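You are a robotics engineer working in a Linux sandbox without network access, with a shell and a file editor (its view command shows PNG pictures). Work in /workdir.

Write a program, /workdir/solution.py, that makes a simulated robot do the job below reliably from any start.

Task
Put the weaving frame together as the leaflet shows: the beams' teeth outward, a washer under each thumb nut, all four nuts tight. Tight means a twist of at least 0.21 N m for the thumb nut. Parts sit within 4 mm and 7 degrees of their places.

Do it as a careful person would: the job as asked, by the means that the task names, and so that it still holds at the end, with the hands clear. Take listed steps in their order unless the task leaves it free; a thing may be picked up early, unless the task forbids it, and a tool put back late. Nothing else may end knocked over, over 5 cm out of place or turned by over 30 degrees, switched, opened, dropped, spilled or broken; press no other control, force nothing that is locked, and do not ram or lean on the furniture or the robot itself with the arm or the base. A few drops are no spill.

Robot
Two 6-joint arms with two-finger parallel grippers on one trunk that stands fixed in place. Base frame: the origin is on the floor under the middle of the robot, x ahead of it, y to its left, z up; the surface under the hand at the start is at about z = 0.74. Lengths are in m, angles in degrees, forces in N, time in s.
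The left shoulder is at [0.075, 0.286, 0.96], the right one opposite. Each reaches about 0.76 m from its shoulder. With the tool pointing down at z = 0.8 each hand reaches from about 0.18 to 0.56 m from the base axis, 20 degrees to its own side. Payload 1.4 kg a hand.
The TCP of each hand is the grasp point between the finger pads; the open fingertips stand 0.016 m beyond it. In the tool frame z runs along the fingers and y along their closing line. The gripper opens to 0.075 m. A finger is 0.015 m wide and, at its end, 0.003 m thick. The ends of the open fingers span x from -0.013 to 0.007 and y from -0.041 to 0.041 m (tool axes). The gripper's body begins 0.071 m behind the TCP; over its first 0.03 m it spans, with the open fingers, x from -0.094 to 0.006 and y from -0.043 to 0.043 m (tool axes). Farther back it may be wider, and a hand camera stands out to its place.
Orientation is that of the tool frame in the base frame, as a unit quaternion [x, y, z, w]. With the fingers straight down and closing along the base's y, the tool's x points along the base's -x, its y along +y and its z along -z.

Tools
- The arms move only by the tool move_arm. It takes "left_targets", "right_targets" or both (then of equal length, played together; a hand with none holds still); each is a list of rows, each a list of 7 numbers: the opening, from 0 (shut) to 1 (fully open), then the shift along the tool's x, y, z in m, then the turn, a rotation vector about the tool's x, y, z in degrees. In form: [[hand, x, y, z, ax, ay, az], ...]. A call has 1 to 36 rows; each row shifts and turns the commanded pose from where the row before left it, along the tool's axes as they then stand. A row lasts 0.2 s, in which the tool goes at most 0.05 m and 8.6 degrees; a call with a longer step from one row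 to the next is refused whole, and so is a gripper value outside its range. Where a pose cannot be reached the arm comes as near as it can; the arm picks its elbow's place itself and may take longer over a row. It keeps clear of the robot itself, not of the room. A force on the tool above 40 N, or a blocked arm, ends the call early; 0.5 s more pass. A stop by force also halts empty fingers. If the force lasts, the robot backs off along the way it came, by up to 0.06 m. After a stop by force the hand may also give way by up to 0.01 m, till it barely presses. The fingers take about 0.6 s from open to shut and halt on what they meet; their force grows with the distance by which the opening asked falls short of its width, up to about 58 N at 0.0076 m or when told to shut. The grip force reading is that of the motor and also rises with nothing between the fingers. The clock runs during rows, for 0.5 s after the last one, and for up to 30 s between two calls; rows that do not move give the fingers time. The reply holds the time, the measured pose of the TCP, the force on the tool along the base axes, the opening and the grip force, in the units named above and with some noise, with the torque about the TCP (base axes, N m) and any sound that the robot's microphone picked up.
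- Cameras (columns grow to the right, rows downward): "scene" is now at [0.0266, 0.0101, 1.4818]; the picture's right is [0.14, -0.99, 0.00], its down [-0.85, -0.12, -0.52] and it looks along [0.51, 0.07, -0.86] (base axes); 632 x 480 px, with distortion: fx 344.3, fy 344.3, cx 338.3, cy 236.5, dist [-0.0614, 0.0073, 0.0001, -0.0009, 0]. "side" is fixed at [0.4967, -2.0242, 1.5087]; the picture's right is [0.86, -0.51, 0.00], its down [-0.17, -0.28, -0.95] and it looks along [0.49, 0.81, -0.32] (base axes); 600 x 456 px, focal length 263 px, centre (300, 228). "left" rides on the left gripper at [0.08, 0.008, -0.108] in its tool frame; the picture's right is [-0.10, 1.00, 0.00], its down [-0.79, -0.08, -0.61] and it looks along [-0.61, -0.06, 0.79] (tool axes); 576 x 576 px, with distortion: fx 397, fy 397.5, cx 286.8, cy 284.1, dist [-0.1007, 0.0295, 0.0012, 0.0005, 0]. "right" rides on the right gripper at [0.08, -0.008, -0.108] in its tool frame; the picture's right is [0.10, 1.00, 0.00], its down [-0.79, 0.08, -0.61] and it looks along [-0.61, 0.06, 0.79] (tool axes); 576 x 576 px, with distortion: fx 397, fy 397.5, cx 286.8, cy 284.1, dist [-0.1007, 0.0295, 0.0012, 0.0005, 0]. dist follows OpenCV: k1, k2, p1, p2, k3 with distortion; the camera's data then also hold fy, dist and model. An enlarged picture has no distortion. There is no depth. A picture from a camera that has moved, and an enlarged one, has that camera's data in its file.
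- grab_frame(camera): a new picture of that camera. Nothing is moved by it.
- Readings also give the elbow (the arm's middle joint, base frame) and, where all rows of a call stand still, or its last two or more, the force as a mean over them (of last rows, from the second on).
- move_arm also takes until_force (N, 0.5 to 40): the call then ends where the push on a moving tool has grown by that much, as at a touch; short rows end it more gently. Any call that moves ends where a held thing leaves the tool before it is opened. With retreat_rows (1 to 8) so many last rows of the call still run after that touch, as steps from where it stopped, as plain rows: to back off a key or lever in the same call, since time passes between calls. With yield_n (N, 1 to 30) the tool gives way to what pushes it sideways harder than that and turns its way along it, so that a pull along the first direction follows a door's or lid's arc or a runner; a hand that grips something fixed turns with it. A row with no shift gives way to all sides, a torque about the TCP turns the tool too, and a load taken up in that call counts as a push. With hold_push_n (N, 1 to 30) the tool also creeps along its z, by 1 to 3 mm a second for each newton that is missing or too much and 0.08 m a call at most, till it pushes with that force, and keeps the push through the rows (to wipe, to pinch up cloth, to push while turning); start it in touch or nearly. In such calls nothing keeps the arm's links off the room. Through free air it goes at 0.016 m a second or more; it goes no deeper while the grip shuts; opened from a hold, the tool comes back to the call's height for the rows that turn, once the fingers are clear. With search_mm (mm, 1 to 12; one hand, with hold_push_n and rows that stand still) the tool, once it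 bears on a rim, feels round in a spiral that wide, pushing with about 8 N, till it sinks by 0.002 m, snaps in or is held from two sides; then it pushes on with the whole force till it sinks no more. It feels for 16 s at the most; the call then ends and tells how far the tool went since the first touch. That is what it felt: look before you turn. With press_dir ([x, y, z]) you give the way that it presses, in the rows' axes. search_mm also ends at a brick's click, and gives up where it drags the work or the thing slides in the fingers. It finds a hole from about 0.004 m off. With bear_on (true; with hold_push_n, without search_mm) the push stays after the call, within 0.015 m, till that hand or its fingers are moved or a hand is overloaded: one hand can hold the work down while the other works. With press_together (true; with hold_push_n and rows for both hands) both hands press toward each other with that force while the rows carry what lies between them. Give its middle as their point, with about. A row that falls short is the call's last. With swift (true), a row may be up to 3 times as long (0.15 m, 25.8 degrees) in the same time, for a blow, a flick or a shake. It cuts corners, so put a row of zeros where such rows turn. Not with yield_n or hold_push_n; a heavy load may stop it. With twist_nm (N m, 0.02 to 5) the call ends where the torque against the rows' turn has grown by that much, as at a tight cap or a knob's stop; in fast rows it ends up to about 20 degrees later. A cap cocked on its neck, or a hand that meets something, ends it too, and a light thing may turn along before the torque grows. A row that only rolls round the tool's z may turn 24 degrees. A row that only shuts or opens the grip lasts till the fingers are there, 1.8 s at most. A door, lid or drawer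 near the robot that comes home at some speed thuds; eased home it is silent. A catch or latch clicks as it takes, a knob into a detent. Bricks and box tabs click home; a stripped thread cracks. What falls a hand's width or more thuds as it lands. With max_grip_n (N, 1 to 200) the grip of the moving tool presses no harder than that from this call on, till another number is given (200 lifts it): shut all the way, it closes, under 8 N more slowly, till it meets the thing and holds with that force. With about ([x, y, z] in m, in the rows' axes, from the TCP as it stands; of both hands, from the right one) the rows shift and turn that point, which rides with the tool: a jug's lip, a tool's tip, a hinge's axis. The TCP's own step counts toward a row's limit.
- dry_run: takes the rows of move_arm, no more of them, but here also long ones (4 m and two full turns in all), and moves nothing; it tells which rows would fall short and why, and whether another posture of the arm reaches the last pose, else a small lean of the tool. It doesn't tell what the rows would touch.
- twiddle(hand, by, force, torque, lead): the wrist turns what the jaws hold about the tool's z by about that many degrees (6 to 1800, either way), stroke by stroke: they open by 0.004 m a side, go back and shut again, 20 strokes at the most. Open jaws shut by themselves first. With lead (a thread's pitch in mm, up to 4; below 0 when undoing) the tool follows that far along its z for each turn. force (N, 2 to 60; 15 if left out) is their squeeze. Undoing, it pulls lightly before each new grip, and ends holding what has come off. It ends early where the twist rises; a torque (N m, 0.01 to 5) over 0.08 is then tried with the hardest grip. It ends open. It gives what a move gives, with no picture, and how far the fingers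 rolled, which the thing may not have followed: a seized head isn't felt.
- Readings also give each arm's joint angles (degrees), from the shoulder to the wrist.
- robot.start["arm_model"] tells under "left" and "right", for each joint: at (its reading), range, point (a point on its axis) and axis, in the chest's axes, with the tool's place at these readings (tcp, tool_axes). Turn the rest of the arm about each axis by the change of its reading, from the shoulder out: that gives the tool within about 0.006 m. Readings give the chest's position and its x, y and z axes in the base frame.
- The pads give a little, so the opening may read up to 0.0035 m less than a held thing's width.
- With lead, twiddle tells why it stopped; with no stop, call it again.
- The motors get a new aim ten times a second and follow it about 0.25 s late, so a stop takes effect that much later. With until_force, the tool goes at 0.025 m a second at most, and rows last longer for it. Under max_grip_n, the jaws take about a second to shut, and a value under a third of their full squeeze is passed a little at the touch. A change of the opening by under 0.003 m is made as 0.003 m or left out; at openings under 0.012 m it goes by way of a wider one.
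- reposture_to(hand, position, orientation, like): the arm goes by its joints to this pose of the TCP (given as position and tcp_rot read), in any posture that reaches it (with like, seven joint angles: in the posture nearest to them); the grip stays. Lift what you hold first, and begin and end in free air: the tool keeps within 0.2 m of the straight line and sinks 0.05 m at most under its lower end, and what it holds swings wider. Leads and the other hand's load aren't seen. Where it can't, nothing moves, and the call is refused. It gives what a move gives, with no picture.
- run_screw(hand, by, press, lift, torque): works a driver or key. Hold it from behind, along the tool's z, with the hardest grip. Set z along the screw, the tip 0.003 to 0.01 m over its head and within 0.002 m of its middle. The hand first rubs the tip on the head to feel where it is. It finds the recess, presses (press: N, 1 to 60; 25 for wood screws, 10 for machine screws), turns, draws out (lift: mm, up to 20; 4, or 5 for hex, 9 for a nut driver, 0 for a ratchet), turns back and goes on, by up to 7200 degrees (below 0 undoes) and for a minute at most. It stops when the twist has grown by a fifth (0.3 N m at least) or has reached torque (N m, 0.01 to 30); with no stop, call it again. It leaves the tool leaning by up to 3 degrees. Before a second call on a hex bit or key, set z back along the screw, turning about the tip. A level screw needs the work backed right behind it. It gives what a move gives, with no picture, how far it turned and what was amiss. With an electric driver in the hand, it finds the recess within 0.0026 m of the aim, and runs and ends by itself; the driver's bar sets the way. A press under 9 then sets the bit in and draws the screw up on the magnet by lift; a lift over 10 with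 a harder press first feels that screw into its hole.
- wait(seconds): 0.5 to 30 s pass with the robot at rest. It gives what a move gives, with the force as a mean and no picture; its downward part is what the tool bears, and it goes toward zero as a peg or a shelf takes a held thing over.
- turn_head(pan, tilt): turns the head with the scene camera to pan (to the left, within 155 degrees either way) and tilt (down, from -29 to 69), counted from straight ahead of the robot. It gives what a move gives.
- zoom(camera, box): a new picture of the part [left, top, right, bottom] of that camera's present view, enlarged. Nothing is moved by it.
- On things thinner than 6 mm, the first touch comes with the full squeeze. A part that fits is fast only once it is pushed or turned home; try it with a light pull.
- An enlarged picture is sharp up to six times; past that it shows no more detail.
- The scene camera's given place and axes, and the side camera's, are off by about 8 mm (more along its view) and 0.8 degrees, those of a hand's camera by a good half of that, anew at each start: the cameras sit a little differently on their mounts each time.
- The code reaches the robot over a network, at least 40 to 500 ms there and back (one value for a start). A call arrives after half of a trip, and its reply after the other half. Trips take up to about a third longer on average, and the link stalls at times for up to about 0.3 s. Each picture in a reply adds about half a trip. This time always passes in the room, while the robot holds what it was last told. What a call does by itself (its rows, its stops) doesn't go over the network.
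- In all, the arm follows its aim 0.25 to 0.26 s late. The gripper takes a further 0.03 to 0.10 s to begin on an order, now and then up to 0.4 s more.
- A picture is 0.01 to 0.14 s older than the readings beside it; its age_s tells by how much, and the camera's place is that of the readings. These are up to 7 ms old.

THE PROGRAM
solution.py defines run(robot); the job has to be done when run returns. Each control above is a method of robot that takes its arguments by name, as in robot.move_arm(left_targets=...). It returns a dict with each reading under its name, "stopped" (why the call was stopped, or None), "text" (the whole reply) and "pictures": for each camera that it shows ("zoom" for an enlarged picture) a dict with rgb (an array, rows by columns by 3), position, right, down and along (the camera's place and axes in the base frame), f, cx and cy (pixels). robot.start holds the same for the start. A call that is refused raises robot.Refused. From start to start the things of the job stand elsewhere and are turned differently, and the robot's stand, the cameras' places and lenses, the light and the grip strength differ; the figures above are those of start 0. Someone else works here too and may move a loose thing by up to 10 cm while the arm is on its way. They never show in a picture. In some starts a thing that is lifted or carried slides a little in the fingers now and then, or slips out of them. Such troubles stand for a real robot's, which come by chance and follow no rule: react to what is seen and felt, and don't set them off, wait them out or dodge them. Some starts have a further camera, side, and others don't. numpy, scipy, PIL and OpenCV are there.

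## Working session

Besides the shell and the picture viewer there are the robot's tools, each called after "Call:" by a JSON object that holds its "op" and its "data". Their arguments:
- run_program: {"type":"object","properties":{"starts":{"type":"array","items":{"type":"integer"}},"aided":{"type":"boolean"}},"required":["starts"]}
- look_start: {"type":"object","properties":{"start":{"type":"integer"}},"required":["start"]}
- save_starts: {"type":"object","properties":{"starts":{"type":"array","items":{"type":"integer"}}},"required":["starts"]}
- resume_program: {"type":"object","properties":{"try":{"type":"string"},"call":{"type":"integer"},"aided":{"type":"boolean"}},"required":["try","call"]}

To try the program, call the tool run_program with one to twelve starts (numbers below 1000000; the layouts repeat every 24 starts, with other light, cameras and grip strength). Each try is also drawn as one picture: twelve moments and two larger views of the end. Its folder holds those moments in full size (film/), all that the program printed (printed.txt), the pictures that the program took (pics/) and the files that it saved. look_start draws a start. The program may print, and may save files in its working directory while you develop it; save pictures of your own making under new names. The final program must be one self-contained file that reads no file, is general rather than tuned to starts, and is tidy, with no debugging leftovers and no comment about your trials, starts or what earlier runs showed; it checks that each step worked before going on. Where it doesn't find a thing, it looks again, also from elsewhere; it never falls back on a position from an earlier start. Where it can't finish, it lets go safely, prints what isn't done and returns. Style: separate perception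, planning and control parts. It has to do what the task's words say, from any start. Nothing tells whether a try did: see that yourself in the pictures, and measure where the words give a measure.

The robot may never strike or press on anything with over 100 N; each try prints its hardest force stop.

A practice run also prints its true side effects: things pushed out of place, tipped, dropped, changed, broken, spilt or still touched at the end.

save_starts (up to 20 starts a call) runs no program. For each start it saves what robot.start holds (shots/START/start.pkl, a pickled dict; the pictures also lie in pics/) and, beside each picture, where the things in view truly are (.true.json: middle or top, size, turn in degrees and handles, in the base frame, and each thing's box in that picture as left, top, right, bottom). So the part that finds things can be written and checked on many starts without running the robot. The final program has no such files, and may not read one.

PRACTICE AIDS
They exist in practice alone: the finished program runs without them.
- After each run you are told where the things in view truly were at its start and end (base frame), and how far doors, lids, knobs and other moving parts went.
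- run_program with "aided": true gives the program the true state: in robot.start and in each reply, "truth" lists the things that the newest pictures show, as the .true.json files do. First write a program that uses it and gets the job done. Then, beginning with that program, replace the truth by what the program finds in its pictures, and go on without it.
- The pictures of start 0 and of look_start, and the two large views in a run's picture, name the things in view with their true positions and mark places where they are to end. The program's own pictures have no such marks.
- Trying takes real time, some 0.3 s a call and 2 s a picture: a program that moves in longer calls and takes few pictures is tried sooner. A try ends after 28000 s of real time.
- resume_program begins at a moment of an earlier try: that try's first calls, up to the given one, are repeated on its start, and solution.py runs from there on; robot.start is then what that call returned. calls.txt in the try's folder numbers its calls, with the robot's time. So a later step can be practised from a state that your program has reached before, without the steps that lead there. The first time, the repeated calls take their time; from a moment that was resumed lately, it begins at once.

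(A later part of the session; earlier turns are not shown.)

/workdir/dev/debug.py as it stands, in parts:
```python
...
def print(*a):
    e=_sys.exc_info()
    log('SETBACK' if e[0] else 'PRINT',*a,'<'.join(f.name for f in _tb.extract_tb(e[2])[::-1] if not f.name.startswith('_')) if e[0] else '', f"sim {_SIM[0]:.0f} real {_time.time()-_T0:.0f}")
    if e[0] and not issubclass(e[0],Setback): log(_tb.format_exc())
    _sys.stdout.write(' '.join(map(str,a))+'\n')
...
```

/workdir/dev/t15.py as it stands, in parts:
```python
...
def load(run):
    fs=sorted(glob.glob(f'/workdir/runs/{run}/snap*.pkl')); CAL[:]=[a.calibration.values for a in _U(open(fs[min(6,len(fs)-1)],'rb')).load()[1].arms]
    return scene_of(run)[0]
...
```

Call:
{"op": "run_program", "data": {"starts": [120,121,122,123,124,125,126,127,128,129,130,131]}}

```text
start 120: the program ran to its end; ended at 1345 s after 758 calls; force stops 0; side effects: none; picture: runs/041_start120/film.png
truly, at the start (base frame, m): toothed warp beam middle [0.51, 0.27, 0.767], turned -90.0 degrees; heddle block middle [0.571, -0.125, 0.768], turned 12.0 degrees; toothed warp beam middle [0.51, 0.34, 0.767], turned -90.0 degrees; heddle block middle [0.408, -0.283, 0.772], turned -116.0 degrees; grooved heddle bar middle [0.574, 0.486, 0.76], turned 134.0 degrees; weaving comb middle [0.62, -0.29, 0.789], turned -90.0 degrees; thick washer middle [0.544, -0.13, 0.759], turned -89.0 degrees; thick washer middle [0.545, -0.185, 0.759], turned -90.0 degrees; thick washer middle [0.545, -0.24, 0.759], turned -90.0 degrees; thick washer middle [0.545, -0.295, 0.759], turned -90.0 degrees; thumb nut middle [0.382, -0.163, 0.756], turned -147.0 degrees; thumb nut middle [0.368, -0.107, 0.756], turned -162.0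 degrees; thumb nut middle [0.495, -0.203, 0.756], turned -163.0 degrees; thumb nut middle [0.38, -0.226, 0.756], turned -12.0 degrees; frame base middle [0.52, 0.07, 0.776], turned -90.0 degrees; weaving frame board middle [0.51, 0.07, 0.754], turned -90.0 degrees
truly, at the end (base frame, m): toothed warp beam middle [0.525, -0.048, 0.777], turned -90.0 degrees; heddle block middle [0.448, 0.036, 0.78], turned 91.0 degrees; toothed warp beam middle [0.522, 0.182, 0.777], turned 91.0 degrees; heddle block middle [0.598, 0.038, 0.78], turned -89.0 degrees; grooved heddle bar middle [0.524, 0.036, 0.794], turned 91.0 degrees; weaving comb middle [0.523, 0.107, 0.791], turned -89.0 degrees; thick washer middle [0.596, 0.178, 0.787], turned 8.0 degrees; thick washer middle [0.6, -0.042, 0.787], turned 6.0 degrees; thumb nut middle [0.447, 0.176, 0.796], turned -119.0 degrees; thumb nut middle [0.597, 0.178, 0.796], turned 168.0 degrees; thumb nut middle [0.599, -0.042, 0.796], turned -109.0 degrees; thumb nut middle [0.449, -0.044, 0.796], turned -124.0 degrees
The weaving frame is put together.

start 121: the program ran to its end; ended at 1476 s after 795 calls; force stops 0; side effects: none; picture: runs/041_start121/film.png
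truly, at the start (base frame, m): toothed warp beam middle [0.51, 0.37, 0.767], turned -90.0 degrees; heddle block middle [0.649, -0.269, 0.753], turned 146.0 degrees; toothed warp beam middle [0.51, 0.44, 0.767], turned -90.0 degrees; heddle block middle [0.392, -0.155, 0.772], turned -151.0 degrees; grooved heddle bar middle [0.472, 0.586, 0.76], turned 82.0 degrees; weaving comb middle [0.62, -0.19, 0.789], turned -90.0 degrees; thick washer middle [0.545, -0.03, 0.759], turned -90.0 degrees; thick washer middle [0.545, -0.085, 0.759], turned -90.0 degrees; thick washer middle [0.545, -0.14, 0.759], turned -90.0 degrees; thick washer middle [0.545, -0.195, 0.759], turned -90.0 degrees; thumb nut middle [0.436, -0.028, 0.756], turned 9.0 degrees; thumb nut middle [0.489, -0.088, 0.756], turned -177.0 degrees; thumb nut middle [0.484, -0.214, 0.756], turned -50.0 degrees; thumb nut middle [0.375, -0.235, 0.756], turned 74.0 degrees; frame base middle [0.52, 0.17, 0.776], turned -90.0 degrees; weaving frame board middle [0.51, 0.17, 0.754], turned -90.0 degrees
truly, at the end (base frame, m): toothed warp beam middle [0.526, 0.059, 0.777], turned -89.0 degrees; heddle block middle [0.45, 0.142, 0.78], turned -89.0 degrees; toothed warp beam middle [0.523, 0.288, 0.777], turned 91.0 degrees; heddle block middle [0.6, 0.145, 0.78], turned -89.0 degrees; grooved heddle bar middle [0.525, 0.144, 0.794], turned 91.0 degrees; weaving comb middle [0.523, 0.213, 0.791], turned -89.0 degrees; thick washer middle [0.448, 0.282, 0.787], turned 150.0 degrees; thick washer middle [0.451, 0.062, 0.787], turned -117.0 degrees; thumb nut middle [0.597, 0.285, 0.796], turned 80.0 degrees; thumb nut middle [0.601, 0.065, 0.796], turned -165.0 degrees; thumb nut middle [0.451, 0.062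, 0.796], turned -74.0 degrees; thumb nut middle [0.447, 0.282, 0.796], turned 44.0 degrees
The weaving frame is put together.

start 122: the program ran to its end; ended at 1094 s after 605 calls; force stops 0; side effects: none; picture: runs/041_start122/film.png
truly, at the start (base frame, m): toothed warp beam middle [0.41, 0.22, 0.767], turned -90.0 degrees; heddle block middle [0.509, -0.391, 0.772], turned -5.0 degrees; toothed warp beam middle [0.41, 0.29, 0.767], turned -90.0 degrees; heddle block middle [0.428, -0.384, 0.772], turned -87.0 degrees; grooved heddle bar middle [0.384, 0.42, 0.76], turned -95.0 degrees; weaving comb middle [0.52, -0.34, 0.789], turned -90.0 degrees; thick washer middle [0.445, -0.18, 0.759], turned -90.0 degrees; thick washer middle [0.445, -0.235, 0.759], turned -90.0 degrees; thick washer middle [0.445, -0.29, 0.759], turned -90.0 degrees; thick washer middle [0.445, -0.345, 0.759], turned -90.0 degrees; thumb nut middle [0.375, -0.189, 0.756], turned -169.0 degrees; thumb nut middle [0.406, -0.142, 0.756], turned 0.0 degrees; thumb nut middle [0.284, -0.29, 0.756], turned -98.0 degrees; thumb nut middle [0.303, -0.368, 0.756], turned 2.0 degrees; frame base middle [0.42, 0.02, 0.776], turned -90.0 degrees; weaving frame board middle [0.41, 0.02, 0.754], turned -90.0 degrees
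truly, at the end (base frame, m): toothed warp beam middle [0.418, -0.095, 0.777], turned -90.0 degrees; heddle block middle [0.343, -0.01, 0.78], turned 90.0 degrees; toothed warp beam middle [0.418, 0.135, 0.777], turned 90.0 degrees; heddle block middle [0.492, -0.01, 0.78], turned -90.0 degrees; grooved heddle bar middle [0.418, -0.009, 0.794], turned -90.0 degrees; weaving comb middle [0.418, 0.06, 0.791], turned -90.0 degrees; thick washer middle [0.493, 0.13, 0.787], turned 22.0 degrees; thick washer middle [0.342, -0.09, 0.787], turned -77.0 degrees; thick washer middle [0.492, -0.089, 0.787], turned 105.0 degrees; thumb nut middle [0.493, 0.13, 0.796], turned -102.0 degrees; thumb nut middle [0.343, 0.131, 0.796], turned -6.0 degrees; thumb nut middle [0.342, -0.089, 0.796], turned -137.0 degrees; thumb nut middle [0.492, -0.09, 0.796], turned -56.0 degrees
The weaving frame is put together.

start 123: the program ran to its end; ended at 1355 s after 782 calls; force stops 0; side effects: none; picture: runs/041_start123/film.png
truly, at the start (base frame, m): toothed warp beam middle [0.51, 0.32, 0.767], turned -90.0 degrees; heddle block middle [0.571, -0.324, 0.75], turned 126.0 degrees; toothed warp beam middle [0.51, 0.39, 0.767], turned -90.0 degrees; heddle block middle [0.538, -0.288, 0.772], turned -70.0 degrees; weaving comb middle [0.62, -0.24, 0.789], turned -90.0 degrees; thick washer middle [0.545, -0.08, 0.759], turned -90.0 degrees; thick washer middle [0.545, -0.135, 0.759], turned -90.0 degrees; thick washer middle [0.545, -0.19, 0.759], turned -90.0 degrees; thick washer middle [0.545, -0.245, 0.759], turned -90.0 degrees; thumb nut middle [0.393, -0.059, 0.756], turned -111.0 degrees; thumb nut middle [0.456, -0.044, 0.756], turned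 -88.0 degrees; thumb nut middle [0.402, -0.177, 0.756], turned 66.0 degrees; thumb nut middle [0.479, -0.226, 0.756], turned 79.0 degrees; frame base middle [0.52, 0.12, 0.776], turned -90.0 degrees; weaving frame board middle [0.51, 0.12, 0.754], turned -90.0 degrees
truly, at the end (base frame, m): toothed warp beam middle [0.525, 0.009, 0.777], turned -90.0 degrees; heddle block middle [0.448, 0.093, 0.78], turned -90.0 degrees; toothed warp beam middle [0.523, 0.238, 0.777], turned 90.0 degrees; heddle block middle [0.598, 0.094, 0.78], turned -90.0 degrees; grooved heddle bar middle [0.523, 0.094, 0.794], turned 90.0 degrees; weaving comb middle [0.523, 0.163, 0.791], turned -89.0 degrees; thumb nut middle [0.598, 0.234, 0.796], turned -121.0 degrees; thumb nut middle [0.599, 0.014, 0.796], turned 157.0 degrees; thumb nut middle [0.449, 0.013, 0.796], turned -124.0 degrees; thumb nut middle [0.448, 0.233, 0.796], turned 110.0 degrees
The weaving frame is put together.

start 124: the program ran to its end; ended at 1428 s after 765 calls; force stops 0; side effects: none; picture: runs/041_start124/film.png
truly, at the start (base frame, m): toothed warp beam middle [0.46, 0.27, 0.767], turned -90.0 degrees; heddle block middle [0.523, -0.102, 0.761], turned 89.0 degrees; toothed warp beam middle [0.46, 0.34, 0.767], turned -90.0 degrees; heddle block middle [0.61, -0.219, 0.772], turned 101.0 degrees; grooved heddle bar middle [0.376, 0.465, 0.76], turned 69.0 degrees; weaving comb middle [0.57, -0.29, 0.789], turned -90.0 degrees; thick washer middle [0.495, -0.13, 0.759], turned -90.0 degrees; thick washer middle [0.495, -0.185, 0.759], turned -90.0 degrees; thick washer middle [0.495, -0.24, 0.759], turned -90.0 degrees; thick washer middle [0.495, -0.295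, 0.759], turned -90.0 degrees; thumb nut middle [0.321, -0.124, 0.756], turned 162.0 degrees; thumb nut middle [0.511, -0.34, 0.756], turned -56.0 degrees; thumb nut middle [0.342, -0.307, 0.756], turned -74.0 degrees; thumb nut middle [0.331, -0.2, 0.756], turned 114.0 degrees; frame base middle [0.47, 0.07, 0.776], turned -90.0 degrees; weaving frame board middle [0.46, 0.07, 0.754], turned -90.0 degrees
truly, at the end (base frame, m): toothed warp beam middle [0.466, -0.044, 0.777], turned -91.0 degrees; heddle block middle [0.392, 0.042, 0.78], turned -91.0 degrees; toothed warp beam middle [0.47, 0.185, 0.777], turned 89.0 degrees; heddle block middle [0.543, 0.039, 0.78], turned 89.0 degrees; grooved heddle bar middle [0.467, 0.041, 0.794], turned 89.0 degrees; weaving comb middle [0.469, 0.11, 0.791], turned -91.0 degrees; thick washer middle [0.541, -0.04, 0.787], turned 0.0 degrees; thick washer middle [0.545, 0.18, 0.787], turned 25.0 degrees; thick washer middle [0.392, -0.038, 0.787], turned 13.0 degrees; thumb nut middle [0.545, 0.179, 0.796], turned -60.0 degrees; thumb nut middle [0.395, 0.181, 0.796], turned -38.0 degrees; thumb nut middle [0.391, -0.039, 0.796], turned -134.0 degrees; thumb nut middle [0.541, -0.041, 0.796], turned 55.0 degrees
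Looking again: the right hand did not get there (stopped in row 10 (right hand): the held thing left the tool; the commanded pose is now the measured one).
Looking again: the right hand did not get there (stopped in row 6 (right hand): the held thing left the tool; the commanded pose is now the measured one).
The weaving frame is put together.

start 125: the program ran to its end; ended at 1513 s after 731 calls; force stops 0; side effects: none; picture: runs/041_start125/film.png
truly, at the start (base frame, m): toothed warp beam middle [0.46, 0.37, 0.767], turned -90.0 degrees; heddle block middle [0.564, 0.009, 0.772], turned 174.0 degrees; toothed warp beam middle [0.46, 0.44, 0.767], turned -90.0 degrees; heddle block middle [0.392, -0.208, 0.772], turned 7.0 degrees; grooved heddle bar middle [0.391, 0.583, 0.76], turned -34.0 degrees; weaving comb middle [0.57, -0.19, 0.789], turned -90.0 degrees; thick washer middle [0.495, -0.03, 0.759], turned -90.0 degrees; thick washer middle [0.495, -0.085, 0.759], turned -90.0 degrees; thick washer middle [0.495, -0.14, 0.759], turned -90.0 degrees; thick washer middle [0.495, -0.195, 0.759], turned -90.0 degrees; thumb nut middle [0.333, 0.009, 0.756], turned 157.0 degrees; thumb nut middle [0.367, -0.05, 0.756], turned -13.0 degrees; thumb nut middle [0.448, -0.149, 0.756], turned -169.0 degrees; thumb nut middle [0.346, -0.119, 0.756], turned -160.0 degrees; frame base middle [0.47, 0.17, 0.776], turned -90.0 degrees; weaving frame board middle [0.46, 0.17, 0.754], turned -90.0 degrees
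truly, at the end (base frame, m): toothed warp beam middle [0.472, 0.056, 0.777], turned -91.0 degrees; heddle block middle [0.547, 0.14, 0.78], turned 89.0 degrees; toothed warp beam middle [0.473, 0.285, 0.777], turned 89.0 degrees; heddle block middle [0.397, 0.142, 0.78], turned 89.0 degrees; grooved heddle bar middle [0.473, 0.141, 0.794], turned -91.0 degrees; weaving comb middle [0.473, 0.21, 0.791], turned 89.0 degrees; thick washer middle [0.398, 0.28, 0.787], turned 81.0 degrees; thumb nut middle [0.546, 0.059, 0.796], turned -97.0 degrees; thumb nut middle [0.549, 0.279, 0.796], turned 70.0 degrees; thumb nut middle [0.396, 0.061, 0.796], turned 81.0 degrees; thumb nut middle [0.399, 0.281, 0.796], turned 132.0 degrees
Looking again: the bar is not in the fingers as it was.
The weaving frame is put together.

start 126: the program ran to its end; ended at 1629 s after 835 calls; force stops 0; side effects: none; picture: runs/041_start126/film.png
truly, at the start (base frame, m): toothed warp beam middle [0.51, 0.32, 0.767], turned -90.0 degrees; heddle block middle [0.481, -0.115, 0.772], turned 70.0 degrees; toothed warp beam middle [0.51, 0.39, 0.767], turned -90.0 degrees; heddle block middle [0.62, -0.15, 0.776], turned -90.0 degrees; grooved heddle bar middle [0.515, 0.528, 0.76], turned 91.0 degrees; weaving comb middle [0.62, -0.24, 0.789], turned -90.0 degrees; thick washer middle [0.545, -0.08, 0.759], turned -90.0 degrees; thick washer middle [0.545, -0.135, 0.759], turned -90.0 degrees; thick washer middle [0.545, -0.19, 0.759], turned -90.0 degrees; thick washer middle [0.545, -0.245, 0.759], turned -90.0 degrees; thumb nut middle [0.423, -0.045, 0.756], turned 60.0 degrees; thumb nut middle [0.538, -0.309, 0.749], turned -170.0 degrees; thumb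 nut middle [0.374, -0.253, 0.756], turned 97.0 degrees; thumb nut middle [0.495, -0.23, 0.756], turned -62.0 degrees; frame base middle [0.52, 0.12, 0.776], turned -90.0 degrees; weaving frame board middle [0.51, 0.12, 0.754], turned -90.0 degrees
truly, at the end (base frame, m): toothed warp beam middle [0.523, 0.008, 0.777], turned -90.0 degrees; heddle block middle [0.598, 0.092, 0.78], turned 90.0 degrees; toothed warp beam middle [0.522, 0.237, 0.777], turned 90.0 degrees; heddle block middle [0.448, 0.093, 0.78], turned -90.0 degrees; grooved heddle bar middle [0.524, 0.093, 0.794], turned 90.0 degrees; weaving comb middle [0.523, 0.163, 0.791], turned 90.0 degrees; thick washer middle [0.598, 0.013, 0.787], turned -127.0 degrees; thick washer middle [0.448, 0.233, 0.787], turned 61.0 degrees; thick washer middle [0.448, 0.013, 0.787], turned -44.0 degrees; thumb nut middle [0.598, 0.233, 0.796], turned 45.0 degrees; thumb nut middle [0.598, 0.013, 0.796], turned -62.0 degrees; thumb nut middle [0.448, 0.012, 0.796], turned -96.0 degrees; thumb nut middle [0.448, 0.232, 0.796], turned -69.0 degrees
Looking again: the comb has gone from under the hand.
The weaving frame is put together.

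start 127: the program ran to its end; ended at 1481 s after 762 calls; force stops 0; side effects: none; picture: runs/041_start127/film.png
truly, at the start (base frame, m): toothed warp beam middle [0.51, 0.32, 0.767], turned -90.0 degrees; heddle block middle [0.639, -0.025, 0.759], turned -33.0 degrees; toothed warp beam middle [0.51, 0.39, 0.767], turned -90.0 degrees; heddle block middle [0.683, -0.284, 0.753], turned 70.0 degrees; grooved heddle bar middle [0.465, 0.507, 0.76], turned 59.0 degrees; weaving comb middle [0.62, -0.24, 0.789], turned -90.0 degrees; thick washer middle [0.545, -0.08, 0.759], turned -90.0 degrees; thick washer middle [0.545, -0.135, 0.759], turned -90.0 degrees; thick washer middle [0.545, -0.19, 0.759], turned -90.0 degrees; thick washer middle [0.545, -0.245, 0.759], turned -90.0 degrees; thumb nut middle [0.523, -0.295, 0.756], turned 25.0 degrees; thumb nut middle [0.395, -0.096, 0.756], turned -38.0 degrees; thumb nut middle [0.372, -0.203, 0.756], turned 115.0 degrees; thumb nut middle [0.401, -0.266, 0.756], turned 79.0 degrees; frame base middle [0.52, 0.12, 0.776], turned -90.0 degrees; weaving frame board middle [0.51, 0.12, 0.754], turned -90.0 degrees
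truly, at the end (base frame, m): toothed warp beam middle [0.52, 0.234, 0.777], turned 90.0 degrees; heddle block middle [0.595, 0.089, 0.78], turned -90.0 degrees; toothed warp beam middle [0.52, 0.005, 0.777], turned -90.0 degrees; heddle block middle [0.444, 0.089, 0.78], turned 90.0 degrees; grooved heddle bar middle [0.519, 0.089, 0.794], turned 90.0 degrees; weaving comb middle [0.52, 0.16, 0.791], turned -90.0 degrees; thick washer middle [0.596, 0.229, 0.787], turned 0.0 degrees; thick washer middle [0.594, 0.009, 0.787], turned 15.0 degrees; thumb nut middle [0.445, 0.23, 0.796], turned 15.0 degrees; thumb nut middle [0.595, 0.229, 0.796], turned -48.0 degrees; thumb nut middle [0.594, 0.009, 0.796], turned 134.0 degrees; thumb nut middle [0.444, 0.01, 0.796], turned 146.0 degrees
The weaving frame is put together.

start 128: the program ran to its end; ended at 1271 s after 748 calls; force stops 0; side effects: none; picture: runs/041_start128/film.png
truly, at the start (base frame, m): toothed warp beam middle [0.41, 0.37, 0.767], turned -90.0 degrees; heddle block middle [0.279, -0.014, 0.772], turned 53.0 degrees; toothed warp beam middle [0.41, 0.44, 0.767], turned -90.0 degrees; heddle block middle [0.467, -0.123, 0.767], turned -9.0 degrees; grooved heddle bar middle [0.401, 0.55, 0.76], turned 93.0 degrees; weaving comb middle [0.52, -0.19, 0.789], turned -90.0 degrees; thick washer middle [0.445, -0.03, 0.759], turned -90.0 degrees; thick washer middle [0.445, -0.085, 0.759], turned -90.0 degrees; thick washer middle [0.444, -0.143, 0.759], turned -85.0 degrees; thick washer middle [0.445, -0.195, 0.759], turned -90.0 degrees; thumb nut middle [0.268, -0.095, 0.756], turned 78.0 degrees; thumb nut middle [0.329, -0.259, 0.751], turned -6.0 degrees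; thumb nut middle [0.402, -0.174, 0.756], turned 91.0 degrees; thumb nut middle [0.285, -0.162, 0.756], turned 26.0 degrees; frame base middle [0.42, 0.17, 0.776], turned -90.0 degrees; weaving frame board middle [0.41, 0.17, 0.754], turned -90.0 degrees
truly, at the end (base frame, m): toothed warp beam middle [0.42, 0.058, 0.777], turned -90.0 degrees; heddle block middle [0.494, 0.143, 0.78], turned 90.0 degrees; toothed warp beam middle [0.419, 0.287, 0.777], turned 90.0 degrees; heddle block middle [0.344, 0.142, 0.78], turned -90.0 degrees; grooved heddle bar middle [0.418, 0.143, 0.794], turned 90.0 degrees; weaving comb middle [0.419, 0.212, 0.791], turned 90.0 degrees; thick washer middle [0.346, 0.062, 0.787], turned 0.0 degrees; thumb nut middle [0.494, 0.283, 0.796], turned 61.0 degrees; thumb nut middle [0.344, 0.282, 0.796], turned 165.0 degrees; thumb nut middle [0.345, 0.062, 0.796], turned -62.0 degrees; thumb nut middle [0.495, 0.063, 0.796], turned -154.0 degrees
Looking again: the base is not where it was.
The weaving frame is put together.

start 129: the program ran to its end; ended at 1387 s after 763 calls; force stops 0; side effects: none; picture: runs/041_start129/film.png
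truly, at the start (base frame, m): toothed warp beam middle [0.51, 0.27, 0.767], turned -90.0 degrees; heddle block middle [0.494, -0.088, 0.772], turned 7.0 degrees; toothed warp beam middle [0.51, 0.34, 0.767], turned -90.0 degrees; heddle block middle [0.417, -0.254, 0.772], turned 9.0 degrees; grooved heddle bar middle [0.458, 0.48, 0.76], turned 2.0 degrees; weaving comb middle [0.62, -0.29, 0.789], turned -90.0 degrees; thick washer middle [0.545, -0.13, 0.759], turned -90.0 degrees; thick washer middle [0.545, -0.185, 0.759], turned -90.0 degrees; thick washer middle [0.545, -0.24, 0.759], turned -90.0 degrees; thick washer middle [0.545, -0.295, 0.759], turned -90.0 degrees; thumb nut middle [0.461, -0.146, 0.756], turned 79.0 degrees; thumb nut middle [0.513, -0.343, 0.756], turned -29.0 degrees; thumb nut middle [0.401, -0.194, 0.756], turned 34.0 degrees; thumb nut middle [0.382, -0.337, 0.756], turned -156.0 degrees; frame base middle [0.52, 0.07, 0.776], turned -90.0 degrees; weaving frame board middle [0.51, 0.07, 0.754], turned -90.0 degrees
truly, at the end (base frame, m): toothed warp beam middle [0.525, -0.043, 0.777], turned -88.0 degrees; heddle block middle [0.597, 0.044, 0.78], turned 92.0 degrees; toothed warp beam middle [0.518, 0.186, 0.777], turned 92.0 degrees; heddle block middle [0.447, 0.039, 0.78], turned 92.0 degrees; grooved heddle bar middle [0.521, 0.042, 0.794], turned -88.0 degrees; weaving comb middle [0.52, 0.111, 0.791], turned -88.0 degrees; thick washer middle [0.599, -0.036, 0.787], turned -126.0 degrees; thick washer middle [0.45, -0.041, 0.787], turned -53.0 degrees; thick washer middle [0.593, 0.184, 0.787], turned 176.0 degrees; thumb nut middle [0.593, 0.184, 0.796], turned 144.0 degrees; thumb nut middle [0.443, 0.179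, 0.796], turned -66.0 degrees; thumb nut middle [0.6, -0.036, 0.796], turned 126.0 degrees; thumb nut middle [0.45, -0.041, 0.796], turned 119.0 degrees
The weaving frame is put together.

start 130: the program ran to its end; ended at 1312 s after 682 calls; force stops 0; side effects: none; picture: runs/041_start130/film.png
truly, at the start (base frame, m): toothed warp beam middle [0.51, 0.22, 0.767], turned -90.0 degrees; heddle block middle [0.503, -0.395, 0.772], turned -62.0 degrees; toothed warp beam middle [0.51, 0.29, 0.767], turned -90.0 degrees; heddle block middle [0.58, -0.256, 0.772], turned -85.0 degrees; grooved heddle bar middle [0.587, 0.417, 0.76], turned 74.0 degrees; weaving comb middle [0.62, -0.34, 0.789], turned -90.0 degrees; thick washer middle [0.545, -0.18, 0.759], turned -90.0 degrees; thick washer middle [0.545, -0.235, 0.759], turned -90.0 degrees; thick washer middle [0.545, -0.29, 0.759], turned -90.0 degrees; thick washer middle [0.545, -0.345, 0.759], turned -90.0 degrees; thumb nut middle [0.56, -0.393, 0.756], turned -177.0 degrees; thumb nut middle [0.427, -0.165, 0.756], turned 10.0 degrees; thumb nut middle [0.424, -0.38, 0.756], turned 155.0 degrees; thumb nut middle [0.381, -0.242, 0.756], turned -70.0 degrees; frame base middle [0.52, 0.02, 0.776], turned -90.0 degrees; weaving frame board middle [0.51, 0.02, 0.754], turned -90.0 degrees
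truly, at the end (base frame, m): toothed warp beam middle [0.522, -0.096, 0.777], turned -91.0 degrees; heddle block middle [0.598, -0.012, 0.78], turned -91.0 degrees; toothed warp beam middle [0.525, 0.134, 0.777], turned 89.0 degrees; heddle block middle [0.447, -0.01, 0.78], turned -90.0 degrees; grooved heddle bar middle [0.522, -0.01, 0.794], turned 89.0 degrees; weaving comb middle [0.524, 0.059, 0.791], turned -90.0 degrees; thick washer middle [0.597, -0.091, 0.787], turned -12.0 degrees; thick washer middle [0.447, -0.09, 0.787], turned 80.0 degrees; thick washer middle [0.599, 0.128, 0.787], turned -50.0 degrees; thumb nut middle [0.449, 0.13, 0.796], turned -167.0 degrees; thumb nut middle [0.599, 0.128, 0.796], turned 36.0 degrees; thumb nut middle [0.447, -0.09, 0.796], turned -32.0 degrees; thumb nut middle [0.597, -0.092, 0.796], turned -160.0 degrees
The weaving frame is put together.

start 131: the program ran to its end; ended at 1282 s after 711 calls; force stops 0; side effects: none; picture: runs/041_start131/film.png
truly, at the start (base frame, m): toothed warp beam middle [0.46, 0.22, 0.767], turned -90.0 degrees; heddle block middle [0.57, -0.18, 0.776], turned -90.0 degrees; toothed warp beam middle [0.46, 0.29, 0.767], turned -90.0 degrees; heddle block middle [0.433, -0.284, 0.772], turned 15.0 degrees; grooved heddle bar middle [0.479, 0.4, 0.76], turned -64.0 degrees; weaving comb middle [0.57, -0.34, 0.789], turned -90.0 degrees; thick washer middle [0.495, -0.18, 0.759], turned -90.0 degrees; thick washer middle [0.495, -0.235, 0.759], turned -90.0 degrees; thick washer middle [0.495, -0.29, 0.759], turned -90.0 degrees; thick washer middle [0.495, -0.345, 0.759], turned -90.0 degrees; thumb nut middle [0.316, -0.217, 0.756], turned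 -46.0 degrees; thumb nut middle [0.423, -0.203, 0.756], turned 42.0 degrees; thumb nut middle [0.348, -0.317, 0.756], turned -98.0 degrees; thumb nut middle [0.448, -0.348, 0.756], turned -121.0 degrees; frame base middle [0.47, 0.02, 0.776], turned -90.0 degrees; weaving frame board middle [0.46, 0.02, 0.754], turned -90.0 degrees
truly, at the end (base frame, m): toothed warp beam middle [0.467, -0.094, 0.777], turned -91.0 degrees; heddle block middle [0.544, -0.01, 0.78], turned -91.0 degrees; toothed warp beam middle [0.472, 0.135, 0.777], turned 89.0 degrees; heddle block middle [0.393, -0.007, 0.78], turned 89.0 degrees; grooved heddle bar middle [0.467, -0.008, 0.794], turned -91.0 degrees; weaving comb middle [0.47, 0.061, 0.791], turned -91.0 degrees; thick washer middle [0.542, -0.091, 0.787], turned 20.0 degrees; thick washer middle [0.546, 0.129, 0.787], turned -70.0 degrees; thick washer middle [0.392, -0.088, 0.787], turned -91.0 degrees; thumb nut middle [0.546, 0.129, 0.796], turned 42.0 degrees; thumb nut middle [0.542, -0.09, 0.796], turned -30.0 degrees; thumb nut middle [0.392, -0.088, 0.796], turned 74.0 degrees; thumb nut middle [0.396, 0.132, 0.796], turned -22.0 degrees
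Looking again: the block is not in the fingers as it was.
The weaving frame is put together.
```

```bash
cd /workdir && md5sum solution.py; ls runs/041_start124 | head -20; sed -n 300,306p runs/041_start124/calls.txt | cut -c1-300; ls runs/041_start124/film; df -h /workdir | tail -1
```

```text
cc9bd7631c89a10a6c331656cd58d88c  solution.py
calls.txt
film
film.png
pics
printed.txt
solution.py
300 526.7 s grab_frame
301 528.5 s move_arm
302 529.8 s move_arm
303 530.1 s grab_frame
304 532.7 s move_arm
305 533.9 s move_arm
306 535.8 s move_arm
00_0s.png
01_60s.png
02_105s.png
03_174s.png
04_255s.png
05_404s.png
06_542s.png
07_758s.png
08_889s.png
09_1094s.png
10_1282s.png
11_1428s.png
/dev/vda        252G   45G   37G  55% /
```

View /workdir/runs/041_start124/film.png

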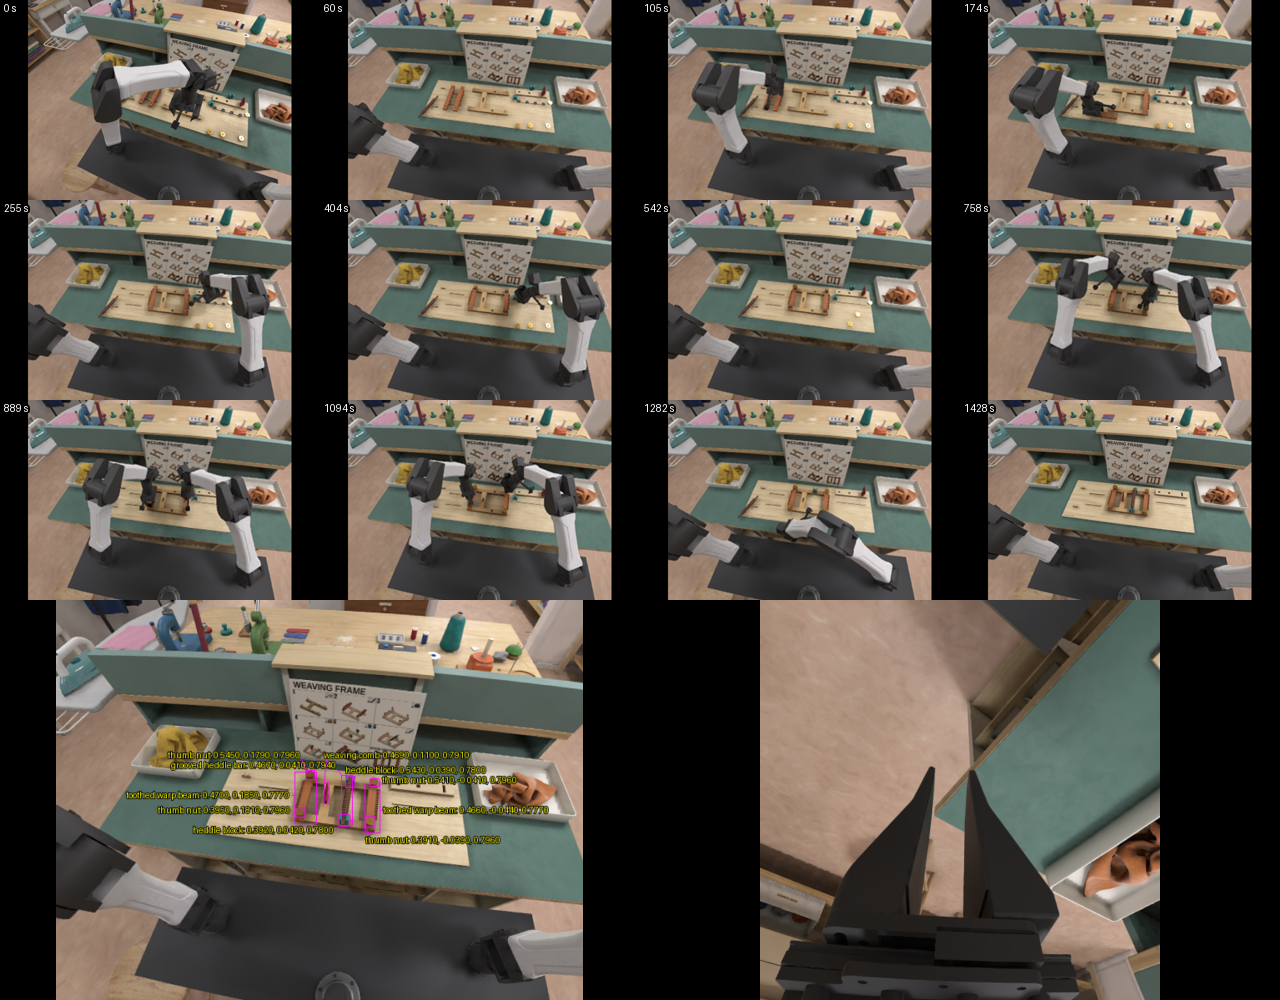

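```bash
cd /workdir && sed -n 1,60p dev/debug.py | cut -c1-220; grep -n -i "nut\|screw" runs/040_start102/log.txt | tail -12 | cut -c1-200
```

```text
# ---- development only ----
import time as _time, pickle as _pickle, sys as _sys, traceback as _tb
np.set_printoptions(linewidth=200,suppress=True,precision=1)
_N=[0]; _T0=_time.time(); _ROBOT=[None]; _CALLS=[0]
_LOG=open('log.txt','w'); _REC=None if globals().get('REPLAY') else open('record.pkl','wb')
_print=print; _SIM=[0]
def log(*a): _print(f'[{_CALLS[0]}]',*a,file=_LOG,flush=True)
def _record(n,k,r):
    if _REC is None: return
    if isinstance(r,dict): r=dict(r,pictures={c:dict(p,rgb=cv2.imencode('.png',np.asarray(p['rgb'],np.uint8),[cv2.IMWRITE_PNG_COMPRESSION,1])[1]) for c,p in (r.get('pictures') or {}).items()})
    _pickle.dump((n,k,r),_REC); _REC.flush()
class _P(_pickle.Pickler):
    def persistent_id(s,o):
        if isinstance(o,Proxy): return 'robot'
        if isinstance(o,Kind): return o.name.upper()
        if isinstance(o,type) and globals().get(o.__name__) is o: return o.__name__
class _PL(_P):
    def persistent_id(s,o):
        if isinstance(o,np.ndarray) and o.nbytes>500000 and o.ndim>1: return 'None'
        return _P.persistent_id(s,o)
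class _U(_pickle.Unpickler):
    def persistent_load(s,i): return _ROBOT[0] if i=='robot' else None if i=='None' else globals()[i]
def snapshot(o):
    if _REC is None: return
    for a in o.arms: a.view=None
    with open(f'snap{_CALLS[0]:04d}.pkl','wb') as f: _P(f).dump((_N[0],o))
def restore(path):
    _N[0],o=_U(open(path,'rb')).load(); _CALLS[0]=int(path[-8:-4]); o.arms[0].partner,o.arms[1].partner=o.arms[::-1]; o.scene.__dict__.setdefault('doubted',[]); return o
_NAMES={'toothed warp beam':'beam','heddle block':'block','grooved heddle bar':'bar','weaving comb':'comb','thick washer':'washer','thumb nut':'nut','frame base':'base','weaving frame board':'board'}
class Proxy:
    def __init__(s,r): s._r=r; s.start=r.start; s.Refused=r.Refused; s.last=None; _ROBOT[0]=s; _record('start',{},r.start)
    def __getattr__(s,n):
        f=getattr(s._r,n)
        def g(**k):
            try: r=f(**k)
            except s.Refused as e:
                log('REFUSED',n,e); _record(n,k,str(e)); raise
            _CALLS[0]+=1; s.last=r; _record(n,k,r); _SIM[0]=r.get('time_s',_SIM[0])
            if r.get('stopped'): log('STOP',n,r['stopped'])
            for l in r.get('text','').split('\n'):
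                if any(w in l for w in('sound','heard','thud','click','crack')): log('SOUND',l)
            return r
        return g
_go=Eyes.go_over
def _go2(self,arm,picture,focus=None,pressing=False):
    t=_time.time(); pre=arm.calibration.estimate()[0]; fp=None if focus is None else focus.local
    m=None; _LAST[:]=0,0,0,0
    if _REC is not None:
        with open(f'look{_N[0]+1:03d}.pkl','wb') as f: _PL(f).dump((self,arm,picture,focus,pressing,cv2.imencode('.png',picture.rgb,[cv2.IMWRITE_PNG_COMPRESSION,1])[1]))
    try:
        m=_go(self,arm,picture,focus,pressing); return m
    finally:
        st=step_between(pre,arm.pose); _N[0]+=1; txt=''
        if focus is not None:
            d=step_between(fp,focus.local); txt=f'm {m if m is None else round(m,2)} d {np.linalg.norm(d[:3])*1000:.1f}/{np.degrees(np.linalg.norm(d[3:])):.1f}'
            if focus.carrier is not None and focus.kind.places:
                pl=min(range(len(focus.kind.places)),key=lambda i:np.linalg.norm(self.scene.place_pose(focus.kind,i)[:3,3]-focus.pose[:3,3]))
                g=focus.kind.nearest(self.scene.place_pose(focus.kind,pl),focus.pose); e=step_between(g,focus.pose)
1:[13] SURVEY 15s base [513.  109.6] beam [504 379 767]; beam [504 310 767]; comb [ 611 -250  789]; block [ 612 -160  776]; block [ 473 -125  772]; bar [510 518 760]; nut [415 -55 756]; nut~ [ 528 -31
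110:[254] MOVE left nut from [415.3 -54.8 756.2] cost 2.0 lean 28 w 0.029 to 0 t=926
121:[276] MOVE right nut from [ 528.8 -318.9  748.6] cost 3.3 lean 28 w 0.029 to 1 t=989
132:[299] MOVE right nut from [ 365.7 -262.5  756. ] cost 0.8 lean 0 w 0.029 to 3 t=1066
144:[323] MOVE right nut from [ 486.4 -240.   756.1] cost 6.6 lean 48 w 0.029 to 2 t=1136
157:[349] SCREW 0 left 90 lean 35 hold [  -1.4 -112.5   52.8] cost 4.0
178:[388] SCREW 1 right 60 lean 42 hold [-44.  110.   51.9] cost 5.5
198:[447] SCREW 2 left 120 lean 10 hold [  -1.4 -112.5   52.8] cost 1.7
215:[486] SCREW 3 right 120 lean 20 hold [-44.2 110.5  51.9] cost 1.2
```

```bash
cd /workdir && cat > dev/tw.py <<'P'
import pickle,sys,glob,re,numpy as np
for d in sorted(glob.glob(f'runs/{sys.argv[1]}_*')):
    marks=[(int(m[1]),m[2]) for m in re.finditer(r'\[(\d+)\] SCREW \d (left|right)',open(d+'/log.txt').read())]
    moves=[int(m[1]) for m in re.finditer(r'\[(\d+)\] (MOVE|SCREW|SURVEY)',open(d+'/log.txt').read())]
    f=open(d+'/record.pkl','rb'); rec=[]
    while True:
        try: n,k,r=pickle.load(f)
        except EOFError: break
        if isinstance(r,dict): rec.append((n,k,{a:r[a] for a in r if 'torque' in a or 'opening' in a}))
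    out=[]
    for c,side in marks:
        end=min([m for m in moves if m>c]+[len(rec)])
        t=[r[side+'_wrist_torque'][2] for n,k,r in rec[c:end] if n=='move_arm' and k.get(side+'_targets') and k[side+'_targets'][-1][0]==0 and abs(k[side+'_targets'][-1][6])>0.5]
        out.append(f'{t[-1]:.2f}(free {min(np.median(t[:7]),t[0]):.2f})' if t else 'none')
    print(d[5:],*out)
P
OMP_NUM_THREADS=1 python3 dev/tw.py 040
```

```text
040_start102 0.57(free 0.29) 0.46(free -0.01) 0.78(free 0.28) 0.42(free -0.03)
040_start103 0.59(free 0.39) 0.44(free 0.02) 0.65(free 0.47) 0.44(free -0.01)
040_start104 0.45(free 0.04) 0.42(free 0.04) 0.41(free -0.01) 0.54(free 0.05)
040_start105 0.50(free 0.05) 0.53(free 0.07) 0.42(free 0.01) 0.42(free 0.03)
040_start107 0.64(free 0.05) 0.43(free 0.05) 0.42(free 0.06) 0.59(free 0.06)
040_start111 0.44(free 0.02) 0.58(free 0.05) 0.42(free 0.04) 0.49(free -0.01)
040_start114 0.67(free 0.04) 0.45(free 0.03) 0.74(free 0.74) 0.59(free 0.04)
040_start63 0.48(free 0.06) 0.57(free 0.16) 0.51(free 0.05) 0.39(free 0.01)
040_start66 0.43(free 0.04) 0.56(free 0.02) 0.51(free 0.02) 0.49(free 0.03)
040_start97 0.49(free 0.07) 0.43(free -0.04) 0.41(free 0.03) 0.49(free 0.05)
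040_start98 0.54(free 0.05) 0.41(free 0.02) 0.44(free 0.02) 0.49(free 0.03)
040_start99 0.44(free 0.03) 0.44(free 0.02) 0.49(free 0.01) 0.42(free 0.03)
```

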